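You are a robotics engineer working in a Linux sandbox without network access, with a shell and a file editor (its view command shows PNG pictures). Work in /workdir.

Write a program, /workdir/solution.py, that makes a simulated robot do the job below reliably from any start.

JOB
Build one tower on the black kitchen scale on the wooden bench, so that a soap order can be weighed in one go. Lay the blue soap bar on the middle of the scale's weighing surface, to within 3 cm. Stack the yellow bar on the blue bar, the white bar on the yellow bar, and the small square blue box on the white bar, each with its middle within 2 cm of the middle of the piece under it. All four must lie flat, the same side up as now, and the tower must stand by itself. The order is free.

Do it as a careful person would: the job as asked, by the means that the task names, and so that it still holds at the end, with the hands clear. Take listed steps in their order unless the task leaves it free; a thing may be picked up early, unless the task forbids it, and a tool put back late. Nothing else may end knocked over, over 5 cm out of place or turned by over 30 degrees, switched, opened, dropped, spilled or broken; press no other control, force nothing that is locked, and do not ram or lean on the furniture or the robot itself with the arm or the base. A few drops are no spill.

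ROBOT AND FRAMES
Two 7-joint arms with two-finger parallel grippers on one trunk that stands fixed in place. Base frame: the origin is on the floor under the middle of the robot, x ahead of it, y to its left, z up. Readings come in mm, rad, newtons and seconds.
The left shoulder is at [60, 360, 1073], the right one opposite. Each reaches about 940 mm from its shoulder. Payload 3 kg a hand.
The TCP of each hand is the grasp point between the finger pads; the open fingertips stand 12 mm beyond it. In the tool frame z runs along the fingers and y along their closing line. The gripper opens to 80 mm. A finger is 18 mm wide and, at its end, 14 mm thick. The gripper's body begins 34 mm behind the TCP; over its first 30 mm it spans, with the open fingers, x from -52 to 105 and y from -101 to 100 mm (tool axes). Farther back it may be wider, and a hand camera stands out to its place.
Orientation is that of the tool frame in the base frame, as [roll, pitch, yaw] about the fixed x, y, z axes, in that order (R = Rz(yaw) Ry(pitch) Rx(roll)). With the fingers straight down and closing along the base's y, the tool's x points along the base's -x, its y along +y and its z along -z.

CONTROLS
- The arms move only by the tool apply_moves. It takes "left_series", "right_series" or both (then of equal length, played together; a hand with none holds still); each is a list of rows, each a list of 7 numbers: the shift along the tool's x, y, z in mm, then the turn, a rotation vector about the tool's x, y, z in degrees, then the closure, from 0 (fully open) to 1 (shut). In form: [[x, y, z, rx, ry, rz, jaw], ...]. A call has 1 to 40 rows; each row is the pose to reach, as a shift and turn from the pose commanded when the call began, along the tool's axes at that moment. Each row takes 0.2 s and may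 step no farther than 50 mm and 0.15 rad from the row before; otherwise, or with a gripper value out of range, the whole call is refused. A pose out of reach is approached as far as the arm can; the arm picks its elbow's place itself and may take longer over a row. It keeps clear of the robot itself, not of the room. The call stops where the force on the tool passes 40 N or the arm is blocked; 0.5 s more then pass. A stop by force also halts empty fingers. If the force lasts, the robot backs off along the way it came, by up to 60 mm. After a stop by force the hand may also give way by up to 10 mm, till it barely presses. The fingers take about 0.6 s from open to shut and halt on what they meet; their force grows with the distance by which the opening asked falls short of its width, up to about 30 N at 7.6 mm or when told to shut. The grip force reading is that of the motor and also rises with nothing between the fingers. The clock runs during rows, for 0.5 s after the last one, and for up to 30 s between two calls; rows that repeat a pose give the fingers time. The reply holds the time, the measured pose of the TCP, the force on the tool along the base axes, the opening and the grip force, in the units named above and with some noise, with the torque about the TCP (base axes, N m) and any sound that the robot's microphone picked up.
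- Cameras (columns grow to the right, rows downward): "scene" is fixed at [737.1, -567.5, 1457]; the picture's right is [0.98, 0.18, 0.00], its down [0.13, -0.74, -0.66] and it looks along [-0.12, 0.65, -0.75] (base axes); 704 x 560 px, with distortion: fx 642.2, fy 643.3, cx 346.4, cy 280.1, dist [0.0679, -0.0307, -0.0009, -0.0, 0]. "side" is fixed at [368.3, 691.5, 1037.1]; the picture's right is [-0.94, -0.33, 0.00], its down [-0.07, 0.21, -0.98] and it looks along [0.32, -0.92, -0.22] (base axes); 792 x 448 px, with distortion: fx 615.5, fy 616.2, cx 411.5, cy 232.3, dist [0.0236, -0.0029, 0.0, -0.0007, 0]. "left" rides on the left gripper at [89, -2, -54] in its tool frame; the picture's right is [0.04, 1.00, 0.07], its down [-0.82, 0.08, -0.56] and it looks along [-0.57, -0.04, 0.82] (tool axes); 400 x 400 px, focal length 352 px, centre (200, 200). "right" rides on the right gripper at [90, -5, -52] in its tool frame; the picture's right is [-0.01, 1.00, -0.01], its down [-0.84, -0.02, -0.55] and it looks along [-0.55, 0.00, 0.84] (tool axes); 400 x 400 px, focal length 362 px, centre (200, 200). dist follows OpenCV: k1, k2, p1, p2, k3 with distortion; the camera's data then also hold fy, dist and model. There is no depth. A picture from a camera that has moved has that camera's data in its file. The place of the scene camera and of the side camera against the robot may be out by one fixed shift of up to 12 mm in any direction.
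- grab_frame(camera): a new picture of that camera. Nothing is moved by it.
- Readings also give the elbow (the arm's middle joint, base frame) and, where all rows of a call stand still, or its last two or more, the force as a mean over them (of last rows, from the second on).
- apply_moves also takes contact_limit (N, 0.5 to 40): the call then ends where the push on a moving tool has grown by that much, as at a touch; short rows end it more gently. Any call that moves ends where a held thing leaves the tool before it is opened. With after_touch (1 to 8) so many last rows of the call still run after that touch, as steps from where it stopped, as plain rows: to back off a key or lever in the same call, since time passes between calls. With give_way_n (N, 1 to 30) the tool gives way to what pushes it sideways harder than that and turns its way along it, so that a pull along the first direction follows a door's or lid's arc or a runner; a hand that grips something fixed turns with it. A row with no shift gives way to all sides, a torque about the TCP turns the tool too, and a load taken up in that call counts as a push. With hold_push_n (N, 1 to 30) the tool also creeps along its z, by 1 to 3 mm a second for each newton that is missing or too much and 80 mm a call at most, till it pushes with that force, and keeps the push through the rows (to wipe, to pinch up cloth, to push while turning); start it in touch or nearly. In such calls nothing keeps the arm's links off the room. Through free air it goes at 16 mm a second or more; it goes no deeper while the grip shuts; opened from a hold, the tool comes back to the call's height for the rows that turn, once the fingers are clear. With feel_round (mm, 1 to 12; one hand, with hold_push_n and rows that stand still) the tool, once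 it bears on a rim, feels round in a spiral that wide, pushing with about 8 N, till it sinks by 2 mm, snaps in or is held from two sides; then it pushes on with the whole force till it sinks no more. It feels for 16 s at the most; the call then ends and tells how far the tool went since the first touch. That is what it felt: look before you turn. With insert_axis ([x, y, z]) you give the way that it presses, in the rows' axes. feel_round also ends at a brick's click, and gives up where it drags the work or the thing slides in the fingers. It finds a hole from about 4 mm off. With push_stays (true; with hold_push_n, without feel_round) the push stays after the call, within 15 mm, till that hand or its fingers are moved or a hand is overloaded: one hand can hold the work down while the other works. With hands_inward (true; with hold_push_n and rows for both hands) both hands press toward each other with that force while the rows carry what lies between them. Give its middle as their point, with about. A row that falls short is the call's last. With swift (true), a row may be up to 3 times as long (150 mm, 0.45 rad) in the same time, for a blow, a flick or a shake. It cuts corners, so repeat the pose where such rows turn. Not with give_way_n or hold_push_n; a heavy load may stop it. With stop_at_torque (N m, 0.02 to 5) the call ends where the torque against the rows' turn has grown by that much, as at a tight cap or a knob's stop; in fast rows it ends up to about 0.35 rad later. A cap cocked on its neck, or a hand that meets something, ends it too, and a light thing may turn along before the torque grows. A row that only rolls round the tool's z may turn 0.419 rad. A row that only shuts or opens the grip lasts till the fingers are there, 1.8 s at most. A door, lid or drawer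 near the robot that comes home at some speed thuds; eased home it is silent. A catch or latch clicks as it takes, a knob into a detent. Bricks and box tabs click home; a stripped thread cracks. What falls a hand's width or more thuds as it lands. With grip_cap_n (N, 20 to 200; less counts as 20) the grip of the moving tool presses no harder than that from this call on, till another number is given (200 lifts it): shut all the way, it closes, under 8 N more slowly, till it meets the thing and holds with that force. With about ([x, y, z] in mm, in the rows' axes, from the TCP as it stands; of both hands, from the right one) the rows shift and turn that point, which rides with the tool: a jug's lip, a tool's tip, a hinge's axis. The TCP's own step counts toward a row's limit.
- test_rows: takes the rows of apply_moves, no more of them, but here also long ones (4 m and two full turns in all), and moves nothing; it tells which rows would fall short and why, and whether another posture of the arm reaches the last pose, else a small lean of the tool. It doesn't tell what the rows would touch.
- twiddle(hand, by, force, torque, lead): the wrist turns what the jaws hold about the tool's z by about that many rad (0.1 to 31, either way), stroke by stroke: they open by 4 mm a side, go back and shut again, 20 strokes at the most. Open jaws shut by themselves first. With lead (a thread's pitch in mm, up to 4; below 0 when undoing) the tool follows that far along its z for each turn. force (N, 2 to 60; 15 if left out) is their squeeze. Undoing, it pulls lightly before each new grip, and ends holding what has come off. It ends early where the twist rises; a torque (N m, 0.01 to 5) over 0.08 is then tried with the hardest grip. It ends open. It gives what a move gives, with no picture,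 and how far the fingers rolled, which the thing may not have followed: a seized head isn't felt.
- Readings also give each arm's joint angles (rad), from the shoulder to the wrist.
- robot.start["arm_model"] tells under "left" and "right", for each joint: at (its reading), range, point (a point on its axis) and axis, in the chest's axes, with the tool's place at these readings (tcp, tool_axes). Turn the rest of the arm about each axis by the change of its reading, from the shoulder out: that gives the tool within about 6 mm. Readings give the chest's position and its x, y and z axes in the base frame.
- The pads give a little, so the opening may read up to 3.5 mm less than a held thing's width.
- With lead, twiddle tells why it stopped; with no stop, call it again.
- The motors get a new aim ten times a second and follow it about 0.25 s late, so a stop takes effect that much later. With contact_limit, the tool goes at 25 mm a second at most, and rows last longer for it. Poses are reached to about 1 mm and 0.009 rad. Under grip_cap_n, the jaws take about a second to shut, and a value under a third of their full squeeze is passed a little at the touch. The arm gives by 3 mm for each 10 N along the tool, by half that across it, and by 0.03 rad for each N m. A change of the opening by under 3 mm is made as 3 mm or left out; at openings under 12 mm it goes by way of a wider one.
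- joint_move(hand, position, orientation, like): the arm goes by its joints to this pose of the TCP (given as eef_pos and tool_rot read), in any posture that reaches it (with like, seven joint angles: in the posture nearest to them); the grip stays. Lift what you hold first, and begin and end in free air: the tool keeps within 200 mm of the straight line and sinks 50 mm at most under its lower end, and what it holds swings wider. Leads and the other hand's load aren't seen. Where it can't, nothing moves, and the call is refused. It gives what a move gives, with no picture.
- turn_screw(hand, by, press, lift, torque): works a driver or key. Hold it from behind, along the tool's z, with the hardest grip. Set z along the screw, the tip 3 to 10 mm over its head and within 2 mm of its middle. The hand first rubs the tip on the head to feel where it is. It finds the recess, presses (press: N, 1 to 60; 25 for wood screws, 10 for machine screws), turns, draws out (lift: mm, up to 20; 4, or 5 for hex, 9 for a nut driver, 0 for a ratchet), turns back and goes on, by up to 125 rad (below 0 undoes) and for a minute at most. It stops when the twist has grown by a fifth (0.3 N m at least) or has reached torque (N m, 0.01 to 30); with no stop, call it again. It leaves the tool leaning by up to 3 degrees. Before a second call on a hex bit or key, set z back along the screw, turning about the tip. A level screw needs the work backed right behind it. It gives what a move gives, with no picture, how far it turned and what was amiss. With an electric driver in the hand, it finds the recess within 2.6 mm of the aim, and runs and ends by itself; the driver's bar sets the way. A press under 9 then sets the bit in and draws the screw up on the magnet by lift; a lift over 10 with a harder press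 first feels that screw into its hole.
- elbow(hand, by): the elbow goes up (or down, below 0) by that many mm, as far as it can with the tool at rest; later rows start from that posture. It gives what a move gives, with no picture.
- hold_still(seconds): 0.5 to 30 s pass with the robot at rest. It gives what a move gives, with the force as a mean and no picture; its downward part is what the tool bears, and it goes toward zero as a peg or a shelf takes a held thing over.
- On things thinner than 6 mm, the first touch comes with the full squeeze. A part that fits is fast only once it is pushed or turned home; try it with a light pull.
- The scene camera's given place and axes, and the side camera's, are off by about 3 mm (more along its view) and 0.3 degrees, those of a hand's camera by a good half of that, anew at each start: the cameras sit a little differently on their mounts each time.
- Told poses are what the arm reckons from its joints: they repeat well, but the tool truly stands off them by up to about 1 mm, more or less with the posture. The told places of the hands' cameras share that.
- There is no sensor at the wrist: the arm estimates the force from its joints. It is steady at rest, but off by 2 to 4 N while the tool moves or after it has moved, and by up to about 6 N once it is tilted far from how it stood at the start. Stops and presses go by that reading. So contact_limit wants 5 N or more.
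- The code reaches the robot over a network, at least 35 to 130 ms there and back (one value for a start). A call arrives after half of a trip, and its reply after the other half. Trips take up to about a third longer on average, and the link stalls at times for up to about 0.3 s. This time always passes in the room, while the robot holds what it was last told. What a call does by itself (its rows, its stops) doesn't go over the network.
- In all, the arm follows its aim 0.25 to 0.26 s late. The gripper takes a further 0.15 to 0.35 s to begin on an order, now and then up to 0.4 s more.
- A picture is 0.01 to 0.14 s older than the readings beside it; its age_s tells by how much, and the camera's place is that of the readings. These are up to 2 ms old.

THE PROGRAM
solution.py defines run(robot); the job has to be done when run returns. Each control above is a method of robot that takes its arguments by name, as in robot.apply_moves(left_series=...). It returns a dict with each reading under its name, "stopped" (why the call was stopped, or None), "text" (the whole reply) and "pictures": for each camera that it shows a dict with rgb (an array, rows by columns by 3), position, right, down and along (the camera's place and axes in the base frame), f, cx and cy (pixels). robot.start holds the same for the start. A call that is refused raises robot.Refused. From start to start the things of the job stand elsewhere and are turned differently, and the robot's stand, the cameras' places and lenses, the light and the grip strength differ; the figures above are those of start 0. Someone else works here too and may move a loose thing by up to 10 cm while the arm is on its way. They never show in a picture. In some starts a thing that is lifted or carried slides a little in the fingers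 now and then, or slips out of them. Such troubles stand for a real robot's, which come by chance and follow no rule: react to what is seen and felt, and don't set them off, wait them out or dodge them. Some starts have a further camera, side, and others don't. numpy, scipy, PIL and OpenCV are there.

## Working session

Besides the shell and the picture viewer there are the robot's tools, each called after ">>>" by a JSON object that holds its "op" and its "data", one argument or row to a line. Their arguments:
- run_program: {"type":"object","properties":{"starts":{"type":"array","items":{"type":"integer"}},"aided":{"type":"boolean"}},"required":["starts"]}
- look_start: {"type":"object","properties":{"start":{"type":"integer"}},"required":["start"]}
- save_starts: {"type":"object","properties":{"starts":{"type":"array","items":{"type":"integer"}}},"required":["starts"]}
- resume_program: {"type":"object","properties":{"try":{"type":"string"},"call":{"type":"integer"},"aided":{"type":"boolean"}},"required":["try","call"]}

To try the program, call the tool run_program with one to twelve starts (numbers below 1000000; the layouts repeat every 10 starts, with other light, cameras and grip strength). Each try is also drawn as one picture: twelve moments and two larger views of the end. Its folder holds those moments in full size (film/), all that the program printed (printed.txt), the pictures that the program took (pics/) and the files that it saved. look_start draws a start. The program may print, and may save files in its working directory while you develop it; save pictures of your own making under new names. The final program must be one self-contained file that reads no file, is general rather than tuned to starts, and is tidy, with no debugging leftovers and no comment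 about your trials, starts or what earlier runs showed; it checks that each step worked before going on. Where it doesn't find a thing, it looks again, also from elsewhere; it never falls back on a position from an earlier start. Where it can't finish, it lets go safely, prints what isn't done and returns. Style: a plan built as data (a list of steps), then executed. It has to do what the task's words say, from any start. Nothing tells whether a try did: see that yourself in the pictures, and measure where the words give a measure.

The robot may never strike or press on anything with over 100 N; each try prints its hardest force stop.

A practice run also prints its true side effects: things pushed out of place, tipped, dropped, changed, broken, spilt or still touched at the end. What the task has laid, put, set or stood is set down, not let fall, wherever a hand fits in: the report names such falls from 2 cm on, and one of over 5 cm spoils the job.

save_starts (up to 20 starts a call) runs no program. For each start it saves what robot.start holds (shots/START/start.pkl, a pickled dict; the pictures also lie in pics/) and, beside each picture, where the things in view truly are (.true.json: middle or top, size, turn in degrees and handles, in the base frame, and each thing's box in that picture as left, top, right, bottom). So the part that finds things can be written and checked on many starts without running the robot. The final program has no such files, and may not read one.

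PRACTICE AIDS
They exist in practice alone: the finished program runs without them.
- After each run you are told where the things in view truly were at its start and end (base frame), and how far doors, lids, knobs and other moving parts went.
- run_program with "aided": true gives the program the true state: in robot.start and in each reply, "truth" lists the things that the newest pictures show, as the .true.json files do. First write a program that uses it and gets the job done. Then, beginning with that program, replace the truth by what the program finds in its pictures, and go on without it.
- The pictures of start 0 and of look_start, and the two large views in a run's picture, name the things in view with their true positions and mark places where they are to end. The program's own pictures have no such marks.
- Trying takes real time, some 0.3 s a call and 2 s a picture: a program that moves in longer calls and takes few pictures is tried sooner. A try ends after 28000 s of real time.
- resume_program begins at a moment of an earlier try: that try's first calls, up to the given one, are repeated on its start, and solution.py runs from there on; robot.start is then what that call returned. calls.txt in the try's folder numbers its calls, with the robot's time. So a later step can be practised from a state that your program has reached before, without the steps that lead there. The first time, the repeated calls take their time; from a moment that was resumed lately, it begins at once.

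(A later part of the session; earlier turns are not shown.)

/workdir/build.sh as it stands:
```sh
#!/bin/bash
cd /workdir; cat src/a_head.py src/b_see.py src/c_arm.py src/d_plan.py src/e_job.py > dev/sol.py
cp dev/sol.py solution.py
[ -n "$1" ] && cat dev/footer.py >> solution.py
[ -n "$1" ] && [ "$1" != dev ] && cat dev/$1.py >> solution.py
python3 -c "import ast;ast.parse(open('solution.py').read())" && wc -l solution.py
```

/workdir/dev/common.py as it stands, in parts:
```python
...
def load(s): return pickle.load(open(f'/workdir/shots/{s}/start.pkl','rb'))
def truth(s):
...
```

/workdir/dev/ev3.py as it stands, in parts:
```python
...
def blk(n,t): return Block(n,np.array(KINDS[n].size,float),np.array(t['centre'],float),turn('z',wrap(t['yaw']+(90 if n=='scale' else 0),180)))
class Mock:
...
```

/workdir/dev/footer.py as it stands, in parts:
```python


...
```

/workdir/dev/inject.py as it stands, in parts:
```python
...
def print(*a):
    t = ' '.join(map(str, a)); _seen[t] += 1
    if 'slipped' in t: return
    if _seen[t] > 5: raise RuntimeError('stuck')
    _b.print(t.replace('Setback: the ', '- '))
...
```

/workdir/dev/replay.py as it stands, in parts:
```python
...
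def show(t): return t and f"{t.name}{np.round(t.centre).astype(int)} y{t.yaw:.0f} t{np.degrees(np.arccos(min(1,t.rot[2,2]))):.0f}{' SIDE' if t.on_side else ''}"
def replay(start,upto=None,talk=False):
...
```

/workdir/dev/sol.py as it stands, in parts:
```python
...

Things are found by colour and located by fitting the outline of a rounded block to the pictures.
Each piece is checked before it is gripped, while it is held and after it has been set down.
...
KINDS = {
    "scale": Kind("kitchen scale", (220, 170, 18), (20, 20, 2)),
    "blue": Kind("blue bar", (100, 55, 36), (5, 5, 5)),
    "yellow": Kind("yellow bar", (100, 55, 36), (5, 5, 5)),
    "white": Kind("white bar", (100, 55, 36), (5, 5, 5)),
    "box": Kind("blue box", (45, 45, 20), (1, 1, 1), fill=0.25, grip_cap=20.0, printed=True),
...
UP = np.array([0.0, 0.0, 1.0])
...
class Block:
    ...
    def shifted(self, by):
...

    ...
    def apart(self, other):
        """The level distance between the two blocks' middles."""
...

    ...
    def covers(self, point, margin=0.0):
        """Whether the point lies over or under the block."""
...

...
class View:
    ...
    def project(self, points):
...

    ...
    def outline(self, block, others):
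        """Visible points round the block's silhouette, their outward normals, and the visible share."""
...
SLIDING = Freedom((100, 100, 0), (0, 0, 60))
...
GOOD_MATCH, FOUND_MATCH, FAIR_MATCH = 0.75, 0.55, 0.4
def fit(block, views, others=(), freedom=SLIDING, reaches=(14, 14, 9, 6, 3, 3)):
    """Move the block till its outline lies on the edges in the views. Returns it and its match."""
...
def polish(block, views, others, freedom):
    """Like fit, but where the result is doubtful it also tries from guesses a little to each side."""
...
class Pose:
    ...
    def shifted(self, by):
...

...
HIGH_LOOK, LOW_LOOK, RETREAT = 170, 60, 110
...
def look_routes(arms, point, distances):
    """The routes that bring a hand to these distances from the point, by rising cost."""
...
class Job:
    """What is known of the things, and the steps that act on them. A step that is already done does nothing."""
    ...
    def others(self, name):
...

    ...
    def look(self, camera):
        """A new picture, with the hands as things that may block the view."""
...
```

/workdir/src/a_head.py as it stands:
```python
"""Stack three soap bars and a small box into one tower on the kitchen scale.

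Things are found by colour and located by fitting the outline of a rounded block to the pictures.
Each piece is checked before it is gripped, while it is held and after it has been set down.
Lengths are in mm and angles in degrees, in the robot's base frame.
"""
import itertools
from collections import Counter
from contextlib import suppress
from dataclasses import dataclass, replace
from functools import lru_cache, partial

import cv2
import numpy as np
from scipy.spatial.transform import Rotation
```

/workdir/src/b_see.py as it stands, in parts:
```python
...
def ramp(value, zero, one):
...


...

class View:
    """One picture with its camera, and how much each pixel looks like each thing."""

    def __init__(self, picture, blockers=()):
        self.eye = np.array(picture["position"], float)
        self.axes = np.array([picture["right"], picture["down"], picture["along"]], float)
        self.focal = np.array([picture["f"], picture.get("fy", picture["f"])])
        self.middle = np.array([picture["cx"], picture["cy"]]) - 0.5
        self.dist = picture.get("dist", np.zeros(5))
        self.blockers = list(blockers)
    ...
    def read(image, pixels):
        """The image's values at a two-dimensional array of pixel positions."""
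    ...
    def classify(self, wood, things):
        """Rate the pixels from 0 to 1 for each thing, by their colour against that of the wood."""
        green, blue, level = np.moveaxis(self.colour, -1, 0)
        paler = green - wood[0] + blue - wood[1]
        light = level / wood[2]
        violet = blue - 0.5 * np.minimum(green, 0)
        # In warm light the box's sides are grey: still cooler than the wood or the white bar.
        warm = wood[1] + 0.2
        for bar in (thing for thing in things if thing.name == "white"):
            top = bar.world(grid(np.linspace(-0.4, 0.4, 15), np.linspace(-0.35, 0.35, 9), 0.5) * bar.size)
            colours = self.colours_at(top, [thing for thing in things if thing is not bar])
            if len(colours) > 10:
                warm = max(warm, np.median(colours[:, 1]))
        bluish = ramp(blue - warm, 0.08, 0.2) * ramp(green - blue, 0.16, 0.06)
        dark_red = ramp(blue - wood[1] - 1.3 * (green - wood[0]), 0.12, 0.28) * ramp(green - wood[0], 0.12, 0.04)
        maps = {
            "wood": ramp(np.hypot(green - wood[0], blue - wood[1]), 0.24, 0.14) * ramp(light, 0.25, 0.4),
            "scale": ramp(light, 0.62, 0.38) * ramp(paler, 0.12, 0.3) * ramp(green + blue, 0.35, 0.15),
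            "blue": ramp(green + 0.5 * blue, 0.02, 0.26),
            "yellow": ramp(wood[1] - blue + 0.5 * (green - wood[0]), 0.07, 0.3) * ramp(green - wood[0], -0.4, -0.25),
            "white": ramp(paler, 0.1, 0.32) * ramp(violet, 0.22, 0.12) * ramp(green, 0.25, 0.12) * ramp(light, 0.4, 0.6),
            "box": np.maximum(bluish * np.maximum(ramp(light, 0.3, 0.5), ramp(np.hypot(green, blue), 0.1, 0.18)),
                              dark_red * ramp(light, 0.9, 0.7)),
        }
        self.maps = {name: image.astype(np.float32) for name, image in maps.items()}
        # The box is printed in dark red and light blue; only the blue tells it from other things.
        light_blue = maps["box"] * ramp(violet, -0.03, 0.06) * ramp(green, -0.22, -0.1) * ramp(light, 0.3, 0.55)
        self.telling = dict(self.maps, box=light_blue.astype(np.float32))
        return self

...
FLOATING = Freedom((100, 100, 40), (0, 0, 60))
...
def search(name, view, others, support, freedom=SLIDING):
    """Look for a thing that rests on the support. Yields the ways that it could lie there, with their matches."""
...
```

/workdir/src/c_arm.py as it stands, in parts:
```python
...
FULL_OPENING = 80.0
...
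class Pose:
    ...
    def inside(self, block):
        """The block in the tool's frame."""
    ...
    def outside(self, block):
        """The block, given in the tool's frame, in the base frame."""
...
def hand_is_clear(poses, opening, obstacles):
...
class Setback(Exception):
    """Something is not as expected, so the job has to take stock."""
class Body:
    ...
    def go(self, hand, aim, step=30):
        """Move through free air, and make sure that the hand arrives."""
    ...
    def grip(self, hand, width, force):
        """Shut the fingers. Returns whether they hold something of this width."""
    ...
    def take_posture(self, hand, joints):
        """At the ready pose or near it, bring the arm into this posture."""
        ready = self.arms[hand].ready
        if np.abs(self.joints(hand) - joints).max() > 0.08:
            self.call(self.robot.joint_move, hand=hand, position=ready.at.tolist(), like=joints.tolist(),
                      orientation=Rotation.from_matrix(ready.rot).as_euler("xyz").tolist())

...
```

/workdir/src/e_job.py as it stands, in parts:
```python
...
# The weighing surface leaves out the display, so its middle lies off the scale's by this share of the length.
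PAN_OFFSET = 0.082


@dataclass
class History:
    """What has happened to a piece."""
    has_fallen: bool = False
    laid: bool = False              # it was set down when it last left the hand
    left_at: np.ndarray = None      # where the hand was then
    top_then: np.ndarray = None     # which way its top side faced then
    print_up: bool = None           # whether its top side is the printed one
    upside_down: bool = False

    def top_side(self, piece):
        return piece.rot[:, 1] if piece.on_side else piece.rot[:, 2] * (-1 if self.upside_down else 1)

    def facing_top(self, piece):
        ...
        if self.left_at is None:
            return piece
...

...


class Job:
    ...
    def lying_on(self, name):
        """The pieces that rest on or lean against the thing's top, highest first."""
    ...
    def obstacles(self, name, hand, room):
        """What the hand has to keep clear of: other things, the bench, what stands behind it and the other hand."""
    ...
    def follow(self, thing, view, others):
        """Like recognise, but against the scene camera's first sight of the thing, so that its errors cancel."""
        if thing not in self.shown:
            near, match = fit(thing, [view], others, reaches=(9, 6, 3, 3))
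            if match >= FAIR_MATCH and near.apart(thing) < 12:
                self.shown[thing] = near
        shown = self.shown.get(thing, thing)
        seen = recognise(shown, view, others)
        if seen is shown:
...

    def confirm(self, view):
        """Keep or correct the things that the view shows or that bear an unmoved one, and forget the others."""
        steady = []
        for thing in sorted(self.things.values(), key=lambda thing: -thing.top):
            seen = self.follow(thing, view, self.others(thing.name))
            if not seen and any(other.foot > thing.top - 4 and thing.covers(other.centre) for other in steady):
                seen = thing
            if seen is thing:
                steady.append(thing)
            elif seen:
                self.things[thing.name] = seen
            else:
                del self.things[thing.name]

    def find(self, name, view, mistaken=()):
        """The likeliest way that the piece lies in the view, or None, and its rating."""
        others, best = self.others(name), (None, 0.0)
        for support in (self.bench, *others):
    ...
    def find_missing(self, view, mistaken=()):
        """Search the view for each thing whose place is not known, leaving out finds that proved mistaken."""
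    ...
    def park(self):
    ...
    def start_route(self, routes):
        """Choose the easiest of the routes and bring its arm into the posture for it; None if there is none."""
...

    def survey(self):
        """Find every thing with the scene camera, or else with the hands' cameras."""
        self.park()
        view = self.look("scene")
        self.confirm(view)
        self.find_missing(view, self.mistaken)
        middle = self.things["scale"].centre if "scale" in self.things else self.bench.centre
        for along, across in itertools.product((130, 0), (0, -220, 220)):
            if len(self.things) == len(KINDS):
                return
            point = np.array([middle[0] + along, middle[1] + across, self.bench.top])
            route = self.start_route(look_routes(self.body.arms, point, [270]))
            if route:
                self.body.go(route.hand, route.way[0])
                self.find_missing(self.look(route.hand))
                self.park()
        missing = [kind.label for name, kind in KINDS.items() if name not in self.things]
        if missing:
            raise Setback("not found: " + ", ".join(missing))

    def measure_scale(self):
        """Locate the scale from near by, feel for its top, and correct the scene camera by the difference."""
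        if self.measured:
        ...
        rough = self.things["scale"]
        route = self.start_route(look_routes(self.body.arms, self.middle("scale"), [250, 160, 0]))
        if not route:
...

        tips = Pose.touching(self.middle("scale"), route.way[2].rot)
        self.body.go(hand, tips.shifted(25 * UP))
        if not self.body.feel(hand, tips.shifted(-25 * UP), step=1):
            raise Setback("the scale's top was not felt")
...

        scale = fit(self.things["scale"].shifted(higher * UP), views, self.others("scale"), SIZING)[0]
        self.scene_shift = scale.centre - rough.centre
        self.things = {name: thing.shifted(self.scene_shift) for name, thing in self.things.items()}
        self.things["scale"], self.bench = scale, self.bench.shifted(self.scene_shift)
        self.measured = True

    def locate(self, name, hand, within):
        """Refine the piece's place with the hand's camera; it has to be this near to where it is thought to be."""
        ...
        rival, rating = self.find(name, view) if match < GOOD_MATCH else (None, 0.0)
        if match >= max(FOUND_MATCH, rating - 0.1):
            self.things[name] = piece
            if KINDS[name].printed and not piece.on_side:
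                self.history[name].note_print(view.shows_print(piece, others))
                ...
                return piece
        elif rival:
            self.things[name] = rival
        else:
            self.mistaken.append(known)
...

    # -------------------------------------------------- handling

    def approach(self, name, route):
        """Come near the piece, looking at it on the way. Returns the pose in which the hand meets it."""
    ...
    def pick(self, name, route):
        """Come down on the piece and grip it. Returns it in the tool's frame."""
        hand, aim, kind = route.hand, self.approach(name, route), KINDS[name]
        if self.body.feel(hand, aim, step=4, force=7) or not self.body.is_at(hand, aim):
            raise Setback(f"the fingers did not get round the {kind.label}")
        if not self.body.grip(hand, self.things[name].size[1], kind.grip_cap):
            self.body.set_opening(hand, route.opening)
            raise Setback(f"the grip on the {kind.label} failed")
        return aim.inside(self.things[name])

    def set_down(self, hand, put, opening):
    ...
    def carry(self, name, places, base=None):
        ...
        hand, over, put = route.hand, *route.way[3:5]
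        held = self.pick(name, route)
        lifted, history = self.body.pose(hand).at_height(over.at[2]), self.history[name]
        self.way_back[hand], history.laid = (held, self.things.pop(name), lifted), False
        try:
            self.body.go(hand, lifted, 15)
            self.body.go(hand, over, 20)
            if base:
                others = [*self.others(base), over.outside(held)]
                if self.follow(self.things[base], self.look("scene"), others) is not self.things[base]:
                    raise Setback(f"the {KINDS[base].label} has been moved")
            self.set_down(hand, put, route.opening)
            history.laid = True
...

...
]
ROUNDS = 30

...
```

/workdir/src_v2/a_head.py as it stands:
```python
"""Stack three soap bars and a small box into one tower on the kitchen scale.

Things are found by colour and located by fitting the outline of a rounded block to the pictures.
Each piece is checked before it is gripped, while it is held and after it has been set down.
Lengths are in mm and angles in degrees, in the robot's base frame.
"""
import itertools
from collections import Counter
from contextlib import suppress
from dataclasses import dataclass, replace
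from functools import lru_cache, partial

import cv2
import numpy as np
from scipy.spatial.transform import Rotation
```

View /workdir/dev/z.png

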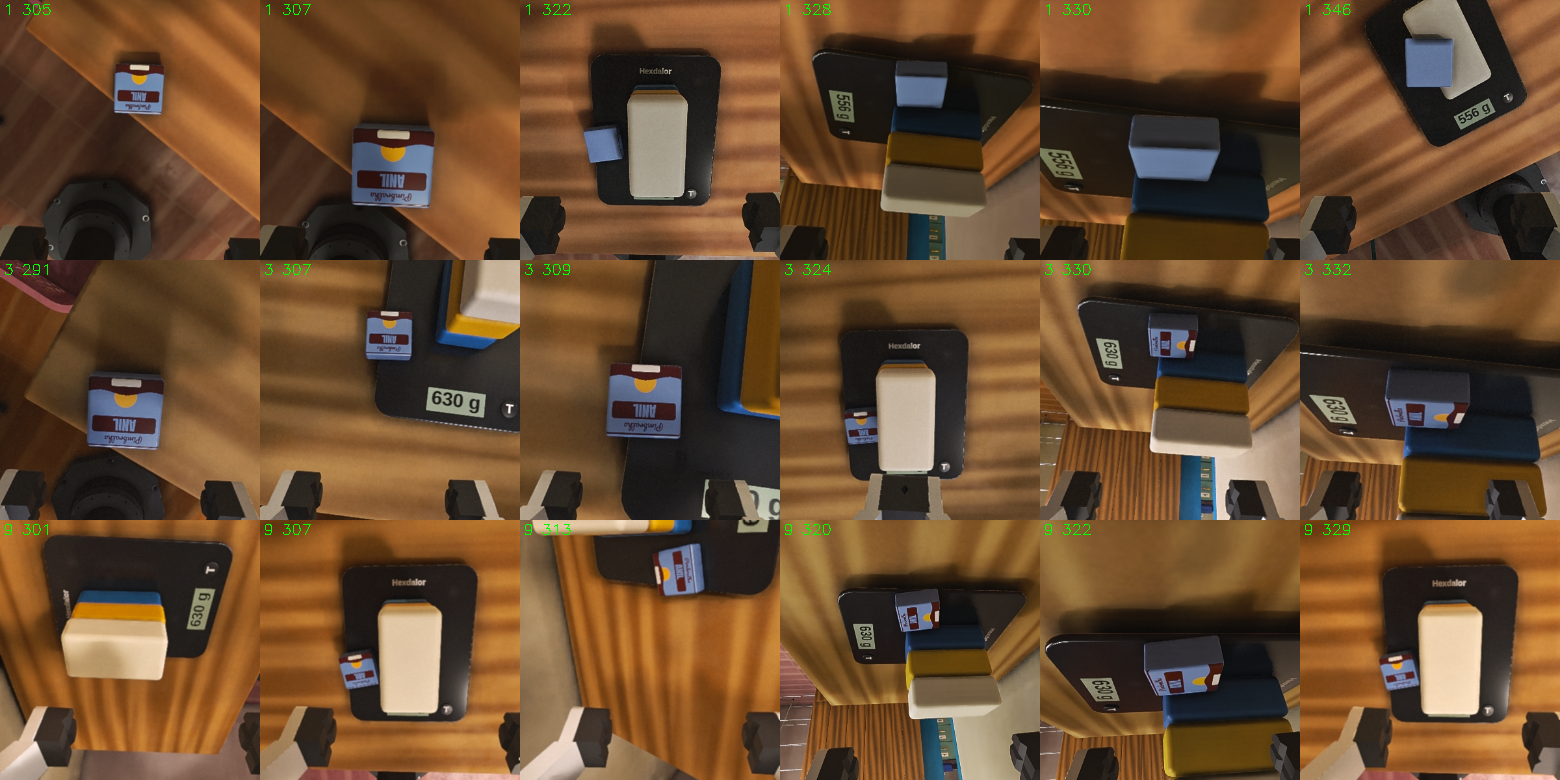

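```bash
cd /workdir/dev && cat > t1.py <<'E'
from replay import *
ims=[]
for upto,name in ((5,'scale'),(38,'scale'),(38,'blue')):
    j,r=replay('016_start8',max(6,upto-1))
    n,k,rr=r.L[upto]; print(n,k,j.scene_shift)
    m=Mock(r.start); m.pic=rr['pictures']['scene']; j.robot=m; v=j.look('scene')
    t=j.things[name]; near,ma=sol.fit(t,[v],j.others(name),reaches=(9,6,3,3)); print(show(t),show(near),ma)
    im=m.pic['rgb'][...,::-1].copy(); c=v.project(t.centre).astype(int); S=2
    mp=cv2.cvtColor((v.maps[name]*255).astype(np.uint8),cv2.COLOR_GRAY2BGR)
    a,b=[cv2.resize(x[c[1]-90:c[1]+90,c[0]-120:c[0]+120],None,fx=S,fy=S,interpolation=cv2.INTER_CUBIC) for x in (im,mp)]
    for p in v.project(v.outline(t,())[0]): cv2.circle(b,tuple(np.round((p-c+(120.5,90.5))*S).astype(int)),1,(0,255,0),-1)
    ims.append(np.vstack([a,b]))
cv2.imwrite('z.png',np.hstack(ims))
E
python3 t1.py | grep -v Setback
```

```text
end 6 
grab_frame {'camera': 'scene'} [0. 0. 0.]
scale[776  33 720] y-177 t0 scale[776  33 720] y-177 t0 0.7416666666666667
end 37 
grab_frame {'camera': 'scene'} [ -2.42 -11.37  30.4 ]
scale[774  21 751] y3 t0 scale[774  21 751] y3 t0 0.7916666666666666
end 37 
grab_frame {'camera': 'scene'} [ -2.42 -11.37  30.4 ]
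blue[790  22 778] y3 t0 blue[781  22 778] y1 t0 0.43333333333333335
```

View /workdir/dev/z.png

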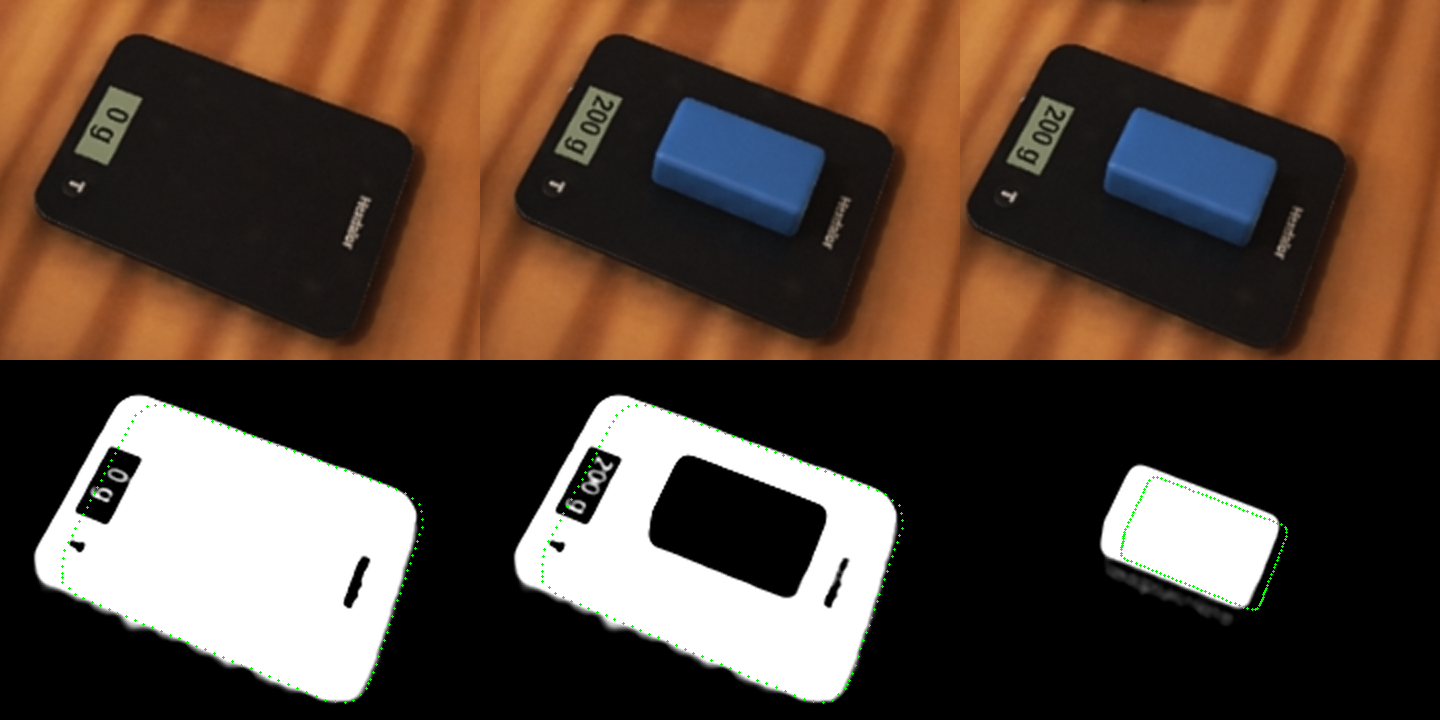

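```bash
cd /workdir && cp -r src src_v3 && python3 - <<'E'
import re
def sub(f,a,b):
    s=open(f).read(); assert s.count(a)==1,(f,a,s.count(a)); open(f,'w').write(s.replace(a,b))
sub('src/a_head.py','from scipy.spatial.transform','from scipy import ndimage\nfrom scipy.spatial.transform')
f='src/b_see.py'
sub(f,'''class View:
''','''def without_holes(image):
    """The ratings with small holes, such as the scale's display, filled in."""
    holes = ndimage.label(ndimage.binary_fill_holes(image > 0.5) & (image <= 0.5))[0]
    small = np.bincount(holes.ravel()) < 0.03 * image.size
    return np.maximum(image, ndimage.binary_dilation(small[holes] & (holes > 0)))


class View:
''')
sub(f,'''"scale": ramp(light, 0.62, 0.38) * ramp(paler, 0.12, 0.3) * ramp(green + blue, 0.35, 0.15),''',
'''"scale": without_holes(ramp(light, 0.62, 0.38) * ramp(paler, 0.12, 0.3) * ramp(green + blue, 0.35, 0.15)),''')
E
cat > dev/ev11.py <<'E'
# rough scale fit in the scene view
from ev3 import *
E=[]
for s in range(int(sys.argv[1]),113,2):
    d=load(s); t=truth(s)
    if 'scale' not in t: continue
    m=Mock(d); m.pic=d['pictures']['scene']; j=Job(m); v=j.look('scene')
    f,ma=max(search('scale',v,[],j.bench,FLOATING),key=lambda f:f[1],default=(None,0))
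    e=blk('scale',t['scale']).centre-f.centre; E.append([*e,ma])
    if np.abs(e).max()>20 or ma<0.8: print(s,e,round(ma,2))
print(np.percentile(E,[0,10,50,90,100],axis=0))
E
cd dev; (python3 ev11.py 0 > o0 & python3 ev11.py 1 > o1; wait; cat o0 o1); cd ..; ./build.sh dev; cd dev; echo AFTER; (python3 ev11.py 0 > o0 & python3 ev11.py 1 > o1; wait; cat o0 o1)
```

```text
80 [-0.25 -6.64  3.19] 0.76
90 [  2.04   6.44 -22.46] 0.91
100 [ 1.58 -6.83 -1.88] 0.78
110 [  1.2   19.76 -23.36] 0.96
[[-11.98 -19.91 -23.36   0.76]
 [ -9.82 -14.91 -15.04   0.85]
 [ -0.25  -2.56  -3.38   0.94]
 [  4.73   9.68   4.28   0.97]
 [ 14.15  19.76   8.11   1.  ]]
1 [-2.53 22.51 -8.95] 0.88
27 [ 1.87 -8.86  6.54] 0.58
33 [  3.85 -10.9  -21.95] 0.97
77 [  0.62 -21.5   -6.52] 0.93
105 [-16.21 -17.38  21.37] 0.72
[[-17.06 -21.5  -21.95   0.58]
 [-10.02 -10.73 -14.61   0.86]
 [ -1.15   0.55  -3.83   0.93]
 [  6.24  12.76   6.46   0.98]
 [ 14.54  22.51  21.37   1.  ]]
1354 solution.py
AFTER
80 [-0.23 -6.66  3.25] 0.75
90 [  2.06   6.39 -22.43] 0.91
100 [ 1.57 -6.82 -1.76] 0.79
110 [  1.21  19.71 -23.33] 0.95
[[-12.46 -19.79 -23.33   0.75]
 [ -9.84 -14.95 -15.27   0.85]
 [ -0.23  -2.55  -3.21   0.94]
 [  4.77   9.7    4.3    0.97]
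 [ 14.24  19.71   8.1    1.  ]]
1 [-2.35 22.89 -9.44] 0.88
27 [  0.07 -11.09   9.04] 0.59
33 [  4.16 -11.   -22.75] 0.97
77 [  0.62 -21.22  -6.28] 0.93
105 [-16.21 -17.38  21.37] 0.72
[[-17.24 -21.22 -22.75   0.59]
 [-10.02 -10.92 -14.4    0.86]
 [ -1.17   0.58  -3.8    0.93]
 [  6.24  12.87   7.14   0.98]
 [ 14.59  22.89  21.37   1.  ]]
```

```bash
cd /workdir/dev && cat > t1.py <<'E'
from ev3 import *
ims=[]
L=pickle.load(open('/workdir/runs/016_start8/log.pkl','rb'))
for s in (8,105,27,80):
    d=load(s); m=Mock(d); m.pic=d['pictures']['scene']; j=Job(m)
    if s==8: m.pic=L[5][2]['pictures']['scene']; j.body.state=L[4][2]
    v=j.look('scene'); t,ma=max(search('scale',v,[],j.bench,FLOATING),key=lambda f:f[1]); print(s,blk('scale',truth(s)['scale']).centre-t.centre,ma)
    im=m.pic['rgb'][...,::-1].copy(); c=v.project(t.centre).astype(int); S=1.6
    mp=cv2.cvtColor((v.maps['scale']*255).astype(np.uint8),cv2.COLOR_GRAY2BGR)
    a,b=[cv2.resize(x[c[1]-90:c[1]+90,c[0]-120:c[0]+120],None,fx=S,fy=S,interpolation=cv2.INTER_CUBIC) for x in (im,mp)]
    for p in v.project(v.outline(t,())[0]): cv2.circle(b,tuple(np.round((p-c+(120.5,90.5))*S).astype(int)),1,(0,255,0),-1)
    ims.append(np.vstack([a,b]))
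cv2.imwrite('z.png',np.hstack(ims))
E
python3 t1.py
```

```text
8 [ 12.49 -10.74  27.59] 0.75
105 [-16.21 -17.38  21.37] 0.7195767195767198
27 [  0.07 -11.09   9.04] 0.5883190883190883
80 [-0.23 -6.66  3.25] 0.75
```

View /workdir/dev/z.png

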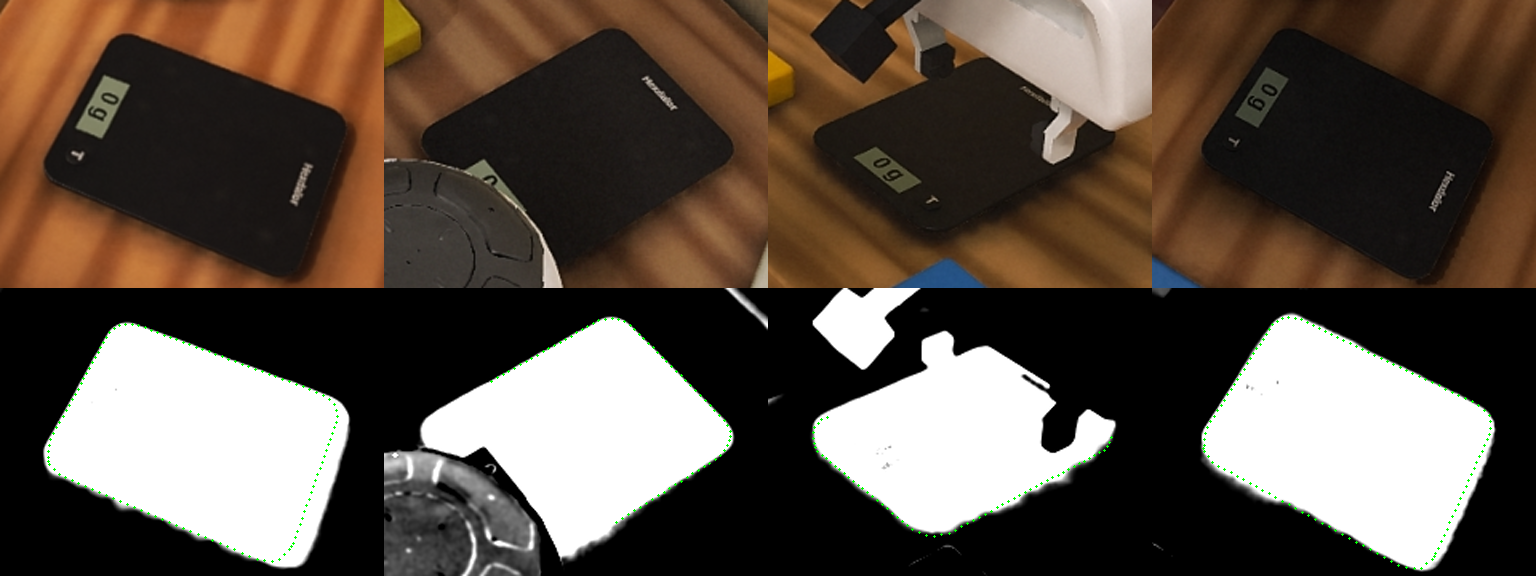

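```bash
cd /workdir/dev && cat > ev12.py <<'E'
from ev3 import *
E=[]
L=pickle.load(open('/workdir/runs/016_start8/log.pkl','rb'))
for s in range(int(sys.argv[1]),113,2):
    d=load(s); t=truth(s)
    if 'scale' not in t: continue
    m=Mock(d); m.pic=d['pictures']['scene']; j=Job(m)
    if s==8: m.pic=L[5][2]['pictures']['scene']; j.body.state=L[4][2]
    v=j.look('scene'); eye=v.eye.copy(); B={n:blk(n,t[n]) for n in KINDS}
    f,ma=max(search('scale',v,[],j.bench,FLOATING),key=lambda f:f[1],default=(None,0))
    ray=f.centre-eye; row=[]
    for share in (0,0.5,1):
        v.eye=eye.copy()
        g=fit(f.shifted(share*ray*(B['scale'].top-f.top)/ray[2]),[v],[])[0] if share else f
        v.eye=eye+B['scale'].centre-g.centre; e=[]
        for n in list(KINDS)[1:]:
            p,mm=polish(B[n],[v],[b for b in B.values() if b.name!=n],SLIDING)
            if mm>0.7: e.append(p.apart(B[n]))
        row.append(max(e,default=0))
    E.append(row)
    if max(row)>10: print(s,np.array(row))
print(np.percentile(E,[10,50,90,100],axis=0))
E
python3 ev12.py 0 > o0 & python3 ev12.py 1 > o1; wait; cat o0 o1
```

```text
8 [10.93  8.21  4.42]
60 [ 3.01  6.54 10.36]
72 [ 7.97  7.86 11.12]
[[ 2.28  2.52  2.73]
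 [ 4.64  4.37  4.49]
 [ 8.11  7.04  6.69]
 [10.93  8.21 11.12]]
27 [10.81  7.87  6.52]
33 [12.26  6.83  4.51]
47 [18.16 17.4  16.66]
83 [10.47  7.77  6.44]
[[ 2.23  2.38  2.71]
 [ 4.8   4.4   4.19]
 [ 9.1   6.58  6.59]
 [18.16 17.4  16.66]]
```

```bash
cd /workdir && python3 - <<'E'
def sub(f,a,b):
    s=open(f).read(); assert s.count(a)==1,(f,a,s.count(a)); open(f,'w').write(s.replace(a,b))
f='src/e_job.py'
sub(f,'''    has_fallen: bool = False
''','''    located: Block = None           # how a hand's camera last saw it
    doubted: bool = False           # the scene camera has not borne that out
    has_fallen: bool = False
''')
sub(f,'''        if thing not in self.shown:
            near, match = fit(thing, [view], others, reaches=(9, 6, 3, 3))
            if match >= FAIR_MATCH and near.apart(thing) < 12:
                self.shown[thing] = near
''','''        if thing not in self.shown:
            near, match = max((fit(thing, [view], others, reaches=(reach, 6, 3, 3)) for reach in (8, 14)),
                              key=lambda f: f[1] * (f[0].apart(thing) < SCENE_ERROR))
            if match >= FAIR_MATCH and near.apart(thing) < SCENE_ERROR:
                self.shown[thing] = near
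''')
sub(f,'''PAN_OFFSET = 0.082
''','''PAN_OFFSET = 0.082
SCENE_ERROR = 14
''')
sub(f,'''        """Keep or correct the things that the view shows or that bear an unmoved one, and forget the others."""
        steady = []
        for thing in sorted(self.things.values(), key=lambda thing: -thing.top):
            seen = self.follow(thing, view, self.others(thing.name))
            if not seen and any(other.foot > thing.top - 4 and thing.covers(other.centre) for other in steady):
                seen = thing
            if seen is thing:
                steady.append(thing)
            elif seen:
                self.things[thing.name] = seen
            else:
                del self.things[thing.name]
''','''        """Keep or correct the things that the view shows or that bear an unmoved one, and forget the others.

        What a hand's camera has located is given up only after another look from near by.
        """
        steady = []
        for name, thing in sorted(self.things.items(), key=lambda item: -item[1].top):
            seen = self.follow(thing, view, self.others(name))
            bears = any(other.foot > thing.top - 4 and thing.covers(other.centre) for other in steady)
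            self.history[name].doubted |= seen is not thing
            if seen is thing or bears and not seen or thing is self.history[name].located and self.look_closer(name):
                steady.append(self.things[name])
            elif seen:
                self.things[name] = seen
            else:
                del self.things[name]
''')
sub(f,'''    def survey(self):
        """Find every thing with the scene camera, or else with the hands' cameras."""
        self.park()
        view = self.look("scene")
        self.confirm(view)
        self.find_missing(view, self.mistaken)
        middle =''','''    def hover(self, point, distances):
        """Start the easiest route that brings a hand to these distances from the point; None if there is none."""
        routes = look_routes(self.body.arms, point, distances)
        return self.start_route(route for route in routes
                                if hand_is_clear(route.way, FULL_OPENING, self.obstacles("scale", route.hand, 6)))

    def look_closer(self, name):
        """Locate a piece from near by. Returns False if it is covered or no hand gets there."""
        route = not self.lying_on(name) and self.hover(self.things[name].centre, [HIGH_LOOK + 20])
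        if route:
            self.body.go(route.hand, route.way[0])
            self.locate(name, route.hand, 20)
            self.park()
        return bool(route)

    def sweep(self):
        """Search the bench with the hands' cameras till every thing is found."""
        middle =''')
sub(f,'''            point = np.array([middle[0] + along, middle[1] + across, self.bench.top])
            route = self.start_route(look_routes(self.body.arms, point, [270]))
''','''            route = self.hover(np.array([middle[0] + along, middle[1] + across, self.bench.top]), [270])
''')
sub(f,'''                self.park()
        missing = [kind.label for name, kind in KINDS.items() if name not in self.things]
        if missing:
            raise Setback("not found: " + ", ".join(missing))
''','''                self.park()

    def survey(self):
        """Find every thing with the scene camera, or else with the hands' cameras, which also check what has moved."""
        self.park()
        view = self.look("scene")
        self.confirm(view)
        self.find_missing(view, self.mistaken)
        self.sweep()
        missing = [kind.label for name, kind in KINDS.items() if name not in self.things]
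        if missing:
            self.mistaken.clear()
            raise Setback("not found: " + ", ".join(missing))
        for name, history in self.history.items():
            if history.located not in (None, self.things[name]):
                self.look_closer(name)
''')
sub(f,'''        """Locate the scale from near by, feel for its top, and correct the scene camera by the difference."""''',
'''        """Locate the scale from near by, feel for its top, and correct the scene camera so that it agrees."""''')
sub(f,'''self.start_route(look_routes(self.body.arms, self.middle("scale"), [250, 160, 0]))''','''self.hover(self.middle("scale"), [250, 160, 0])''')
sub(f,'''        self.scene_shift = scale.centre - rough.centre
        self.things = {name: thing.shifted(self.scene_shift) for name, thing in self.things.items()}
        self.things["scale"], self.bench = scale, self.bench.shifted(self.scene_shift)
        self.measured = True
''','''        shown, match = fit(scale, [self.look("scene")], self.others("scale"), reaches=(30, 25, 18, 12, 6, 3))
        if match >= FAIR_MATCH:
            self.scene_shift = scale.centre - shown.centre
        self.things, self.bench, self.measured = {"scale": scale}, self.bench.shifted(scale.centre - rough.centre), True
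        self.survey()
''')
sub(f,'''        if match >= max(FOUND_MATCH, rating - 0.1):
            self.things[name] = piece
''','''        if match >= max(FOUND_MATCH, rating - 0.1):
            self.things[name] = self.history[name].located = piece
''')
sub(f,'''        elif rival:
            self.things[name] = rival
''','''        elif rating >= FOUND_MATCH:
            self.things[name] = self.history[name].located = rival
''')
sub(f,'''        """Come down on the piece and grip it. Returns it in the tool's frame."""
        hand, aim, kind = route.hand, self.approach(name, route), KINDS[name]
''','''        """Come down on the piece and grip it. Returns it in the tool's frame and as it lay."""
        hand, aim = route.hand, self.approach(name, route)
        piece, kind = self.things.pop(name), KINDS[name]
''')
sub(f,'''self.body.grip(hand, self.things[name].size[1], kind.grip_cap)''','''self.body.grip(hand, piece.size[1], kind.grip_cap)''')
sub(f,'''        return aim.inside(self.things[name])
''','''        return aim.inside(piece), piece
''')
sub(f,'''        held = self.pick(name, route)
''','''        held, origin = self.pick(name, route)
''')
sub(f,'''        self.way_back[hand], history.laid = (held, self.things.pop(name), lifted), False
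''','''        self.way_back[hand] = held, origin, lifted
        history.laid = history.doubted = False
''')
sub(f,'''            if base:
                others = [*self.others(base), over.outside(held)]
                if self.follow(self.things[base], self.look("scene"), others) is not self.things[base]:
                    raise Setback(f"the {KINDS[base].label} has been moved")
''','''            if base and not self.history[base].doubted:
                self.check_unmoved(base, over.outside(held))
''')
sub(f,'''    # -------------------------------------------------- handling
''','''    def check_unmoved(self, name, load):
        """Make sure by the scene camera that the thing under the hand's load is still in its place."""
        if self.follow(self.things[name], self.look("scene"), [*self.others(name), load]) is not self.things[name]:
            self.history[name].doubted = True
            raise Setback(f"the {KINDS[name].label} seems to have been moved")

    # -------------------------------------------------- handling
''')
sub(f,'ROUNDS = 30','ROUNDS = 40')
sub('src/c_arm.py','- joints).max() > 0.08','- joints).max() > 0.04')
E
./build.sh dev; cd dev; python3 - <<'E'
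# how far off is the two-view height of the scale?
import pickle,glob,numpy as np
H=[]
for p in sorted(glob.glob('/workdir/runs/01[1-7]*/log.pkl')):
    L=pickle.load(open(p,'rb'))
    for i,(n,k,r) in enumerate(L):
        if 'contact_limit' in k:
            h='left' if 'left_series' in k else 'right'
            H.append(L[i+1][2][h+'_eef_pos'][2]-(L[i-1][2][h+'_eef_pos'][2]-25)); break
print(np.round(np.sort(H),1))
E
```

```text
1390 solution.py
[-2.3 -1.6 -1.5 -1.2 -1.  -0.9 -0.9 -0.5 -0.4 -0.3  0.1  0.3  0.4  0.5
  0.6  0.6  0.6  0.6  0.9  1.1  1.2  1.4  1.6  2.3  2.5  2.7  2.8  3.2
  3.3  3.7  3.8  3.8  3.9  3.9  5.6  6.6]
```

```bash
cd /workdir && python3 - <<'E'
def sub(f,a,b):
    s=open(f).read(); assert s.count(a)==1,(f,a,s.count(a)); open(f,'w').write(s.replace(a,b))
f='src/e_job.py'
sub(f,'[250, 160, 0]','[250, 160, 15]')
sub(f,'tips.shifted(25 * UP)','tips.shifted(18 * UP)')
sub(f,'tips.shifted(-25 * UP), step=1)','tips.shifted(-18 * UP), step=0.5)')
E
cat >> dev/inject.py <<'E'

_unmoved = Job.check_unmoved
def _veto(self, name, load):
    if name == 'scale':
        self.history[name].doubted = True; raise Setback('the veto')
    _unmoved(self, name, load)
Job.check_unmoved = _veto
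E
sed -i 's/_seen\[t\] > 5/_seen[t] > 8/; s/box=4)/box=3)/; s/^ROUNDS = 30//' dev/inject.py; ./build.sh inject
```

```text
1448 solution.py
```

>>> {"op": "run_program", "data": {
  "starts": [8,2,4,1],
  "aided": true
}}

```text
start 8: the program ran to its end; ended at 843 s after 442 calls; force stops 0; side effects: packet was dropped, not set down; picture: runs/018_start8/film.png
truly, at the start (base frame, mm): laundry soap bar middle [768.0, -198.0, 759.0], turned -177.0 degrees; kitchen scale pan top [791.0, 20.0, 759.0], turned -87.0 degrees; laundry soap bar middle [644.0, 193.0, 759.0], turned -177.0 degrees; laundry soap bar middle [886.0, -151.0, 759.0], turned -147.0 degrees; laundry blue box middle [574.0, 290.0, 751.0], turned -91.0 degrees; kitchen scale tare button middle [690.0, -40.0, 760.0], slid to -0.0 (shut 0.0, open 2.0); kitchen scale middle [773.0, 20.0, 750.0], turned -87.0 degrees
truly, at the end (base frame, mm): laundry soap bar middle [795.0, 17.0, 777.0], turned -176.0 degrees; kitchen scale pan top [791.0, 20.0, 759.0], turned -87.0 degrees; laundry soap bar middle [792.0, 21.0, 813.0], turned -178.0 degrees; laundry soap bar middle [795.0, 22.0, 849.0], turned -178.0 degrees; laundry blue box middle [793.0, 22.0, 877.0], turned -88.0 degrees
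truly, parts that move: kitchen scale tare button slides from 0 (shut) to 2 (open) mm: -0 at the start, -0 to -0 on the way, -0 at the end
- blue bar is not where it was expected.
- veto.
DROP yellow [793.  22. 839.] 131 [(773, 90, 787, 90)]
- yellow bar had the wrong side up.
DROP white [829. -46. 873.] 221 [(858, -97, 768, 20)]
DROP box [794.  23. 904.] 265 [(783, 122, 761, 150)]
- blue box is not where it was expected.
DROP box [792.  41. 919.] 289 []
- blue box had the wrong side up.
- blue box had the wrong side up.
DROP box [784.  39. 906.] 391 []
- blue box is not where it was expected.
- blue box is not where it was expected.
- blue box is not where it was expected.
TILTS [0, 0, 0, 0]
The blue bar lies 1 mm from its place on the kitchen scale.
The yellow bar lies 1 mm from its place on the blue bar.
The white bar lies 2 mm from its place on the yellow bar.
The blue box lies 2 mm from its place on the white bar.
cpu 64 calls 443

start 2: the program ran to its end; ended at 682 s after 360 calls; force stops 0; side effects: packet was dropped, not set down; picture: runs/018_start2/film.png
truly, at the start (base frame, mm): laundry soap bar middle [603.0, -227.0, 761.0], turned -178.0 degrees; kitchen scale pan top [774.0, -71.0, 761.0], turned -88.0 degrees; laundry soap bar middle [712.0, 121.0, 761.0], turned -178.0 degrees; laundry soap bar middle [871.0, -220.0, 761.0], turned -148.0 degrees; laundry blue box middle [606.0, 194.0, 753.0], turned -154.0 degrees; kitchen scale tare button middle [671.0, -129.0, 762.0], slid to -0.0 (shut 0.0, open 2.0); kitchen scale middle [756.0, -71.0, 752.0], turned -88.0 degrees
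truly, at the end (base frame, mm): laundry soap bar middle [774.0, -69.0, 779.0], turned -178.0 degrees; kitchen scale pan top [774.0, -71.0, 761.0], turned -88.0 degrees; laundry soap bar middle [771.0, -69.0, 815.0], turned -179.0 degrees; laundry soap bar middle [772.0, -67.0, 851.0], turned -179.0 degrees; laundry blue box middle [769.0, -67.0, 879.0], turned 91.0 degrees; kitchen scale tare button middle [671.0, -129.0, 762.0], slid to -0.0 (shut 0.0, open 2.0)
truly, parts that move: kitchen scale tare button slides from 0 (shut) to 2 (open) mm: -0 at the start, -0 to -0 on the way, -0 at the end; laundry light switch turns from -8 (shut) to 8 (open) degrees: 8 at the start, 8 to 8 on the way, 8 at the end
- veto.
DROP yellow [756. -18. 838.] 80 []
DROP white [ 811. -131.  874.] 124 [(850, -189, 769, 21)]
- white bar is not where it was expected.
DROP box [770. -70. 906.] 188 [(750, 5, 771, 180)]
- blue box had the wrong side up.
- blue box had the wrong side up.
DROP box [760. -53. 908.] 273 []
- blue box is not where it was expected.
- blue box is not where it was expected.
DROP box [763. -58. 907.] 327 []
TILTS [0, 0, 0, 0]
The blue bar lies 2 mm from its place on the kitchen scale.
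The yellow bar lies 2 mm from its place on the blue bar.
The white bar lies 2 mm from its place on the yellow bar.
The blue box lies 2 mm from its place on the white bar.
cpu 46 calls 361

start 4: the program ran to its end; ended at 728 s after 398 calls; force stops 1, the hardest at 40 N; side effects: packet was dropped, not set down; picture: runs/018_start4/film.png
truly, at the start (base frame, mm): laundry soap bar middle [709.0, -332.0, 770.0], turned 176.0 degrees; kitchen scale pan top [795.0, -139.0, 770.0], turned -94.0 degrees; laundry soap bar middle [659.0, 40.0, 770.0], turned 176.0 degrees; laundry soap bar middle [850.0, -297.0, 770.0], turned -154.0 degrees; laundry blue box middle [606.0, 123.0, 762.0], turned 174.0 degrees; kitchen scale tare button middle [687.0, -187.0, 771.0], slid to -0.0 (shut 0.0, open 2.0); kitchen scale middle [777.0, -138.0, 761.0], turned -94.0 degrees
truly, at the end (base frame, mm): laundry soap bar middle [795.0, -140.0, 788.0], turned 175.0 degrees; kitchen scale pan top [795.0, -139.0, 770.0], turned -94.0 degrees; laundry soap bar middle [796.0, -142.0, 824.0], turned 175.0 degrees; laundry soap bar middle [796.0, -143.0, 860.0], turned 175.0 degrees; laundry blue box middle [797.0, -145.0, 888.0], turned 175.0 degrees; kitchen scale tare button middle [687.0, -187.0, 771.0], slid to -0.0 (shut 0.0, open 2.0)
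truly, parts that move: kitchen scale tare button slides from 0 (shut) to 2 (open) mm: -0 at the start, -0 to -0 on the way, -0 at the end; laundry light switch turns from -8 (shut) to 8 (open) degrees: 8 at the start, 8 to 8 on the way, 8 at the end
- veto.
- blue bar is not where it was expected.
- blue bar is not where it was expected.
DROP yellow [ 784. -126.  848.] 96 []
DROP white [ 814. -195.  885.] 140 []
drag white [ 839. -273.  771.]
- white bar had to be moved aside first.
DROP box [752. -82. 917.] 207 []
- blue box had the wrong side up.
- blue box had the wrong side up.
DROP box [768. -94. 917.] 286 [(744, 1, 762, 180)]
- blue box had the wrong side up.
- blue box had the wrong side up.
DROP box [768. -95. 917.] 365 []
TILTS [0, 0, 0, 0]
The blue bar lies 2 mm from its place on the kitchen scale.
The yellow bar lies 2 mm from its place on the blue bar.
The white bar lies 1 mm from its place on the yellow bar.
The blue box lies 2 mm from its place on the white bar.
cpu 40 calls 399

start 1: the program ran to its end; ended at 771 s after 406 calls; force stops 0; side effects: packet was dropped, not set down; picture: runs/018_start1/film.png
truly, at the start (base frame, mm): laundry soap bar middle [636.0, -212.0, 776.0], turned 178.0 degrees; kitchen scale pan top [785.0, -50.0, 776.0], turned -92.0 degrees; laundry soap bar middle [678.0, 147.0, 776.0], turned 178.0 degrees; laundry soap bar middle [794.0, -240.0, 776.0], turned -152.0 degrees; laundry blue box middle [583.0, 231.0, 768.0], turned 125.0 degrees; kitchen scale tare button middle [679.0, -101.0, 777.0], slid to -0.0 (shut 0.0, open 2.0); kitchen scale middle [767.0, -49.0, 767.0], turned -92.0 degrees
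truly, at the end (base frame, mm): laundry soap bar middle [787.0, -49.0, 794.0], turned 178.0 degrees; kitchen scale pan top [785.0, -50.0, 776.0], turned -92.0 degrees; laundry soap bar middle [786.0, -47.0, 830.0], turned 177.0 degrees; laundry soap bar middle [785.0, -49.0, 866.0], turned 178.0 degrees; laundry blue box middle [787.0, -49.0, 894.0], turned 178.0 degrees; kitchen scale tare button middle [679.0, -101.0, 777.0], slid to -0.0 (shut 0.0, open 2.0)
truly, parts that move: kitchen scale tare button slides from 0 (shut) to 2 (open) mm: -0 at the start, -0 to -0 on the way, -0 at the end
- veto.
- yellow bar is not where it was expected.
DROP yellow [775. -33. 856.] 110 []
DROP white [785. -50. 891.] 154 [(787, -192, 785, 90)]
- white bar had the wrong side up.
DROP box [785. -48. 924.] 226 [(785, -49, 866, 180), (754, 24, 786, 180)]
- blue box had the wrong side up.
- blue box is not where it was expected.
- blue box had the wrong side up.
DROP box [700.  84. 922.] 336 [(785, -49, 866, 180)]
DROP box [784. -48. 925.] 359 [(785, -49, 866, 180), (756, 8, 786, 180)]
- blue box is not where it was expected.
- blue box is not where it was expected.
TILTS [0, 0, 180, 180]
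The blue bar lies 1 mm from its place on the kitchen scale.
The yellow bar lies 1 mm from its place on the blue bar.
The white bar lies 1 mm from its place on the yellow bar.
The blue box lies 2 mm from its place on the white bar.
cpu 42 calls 407
```

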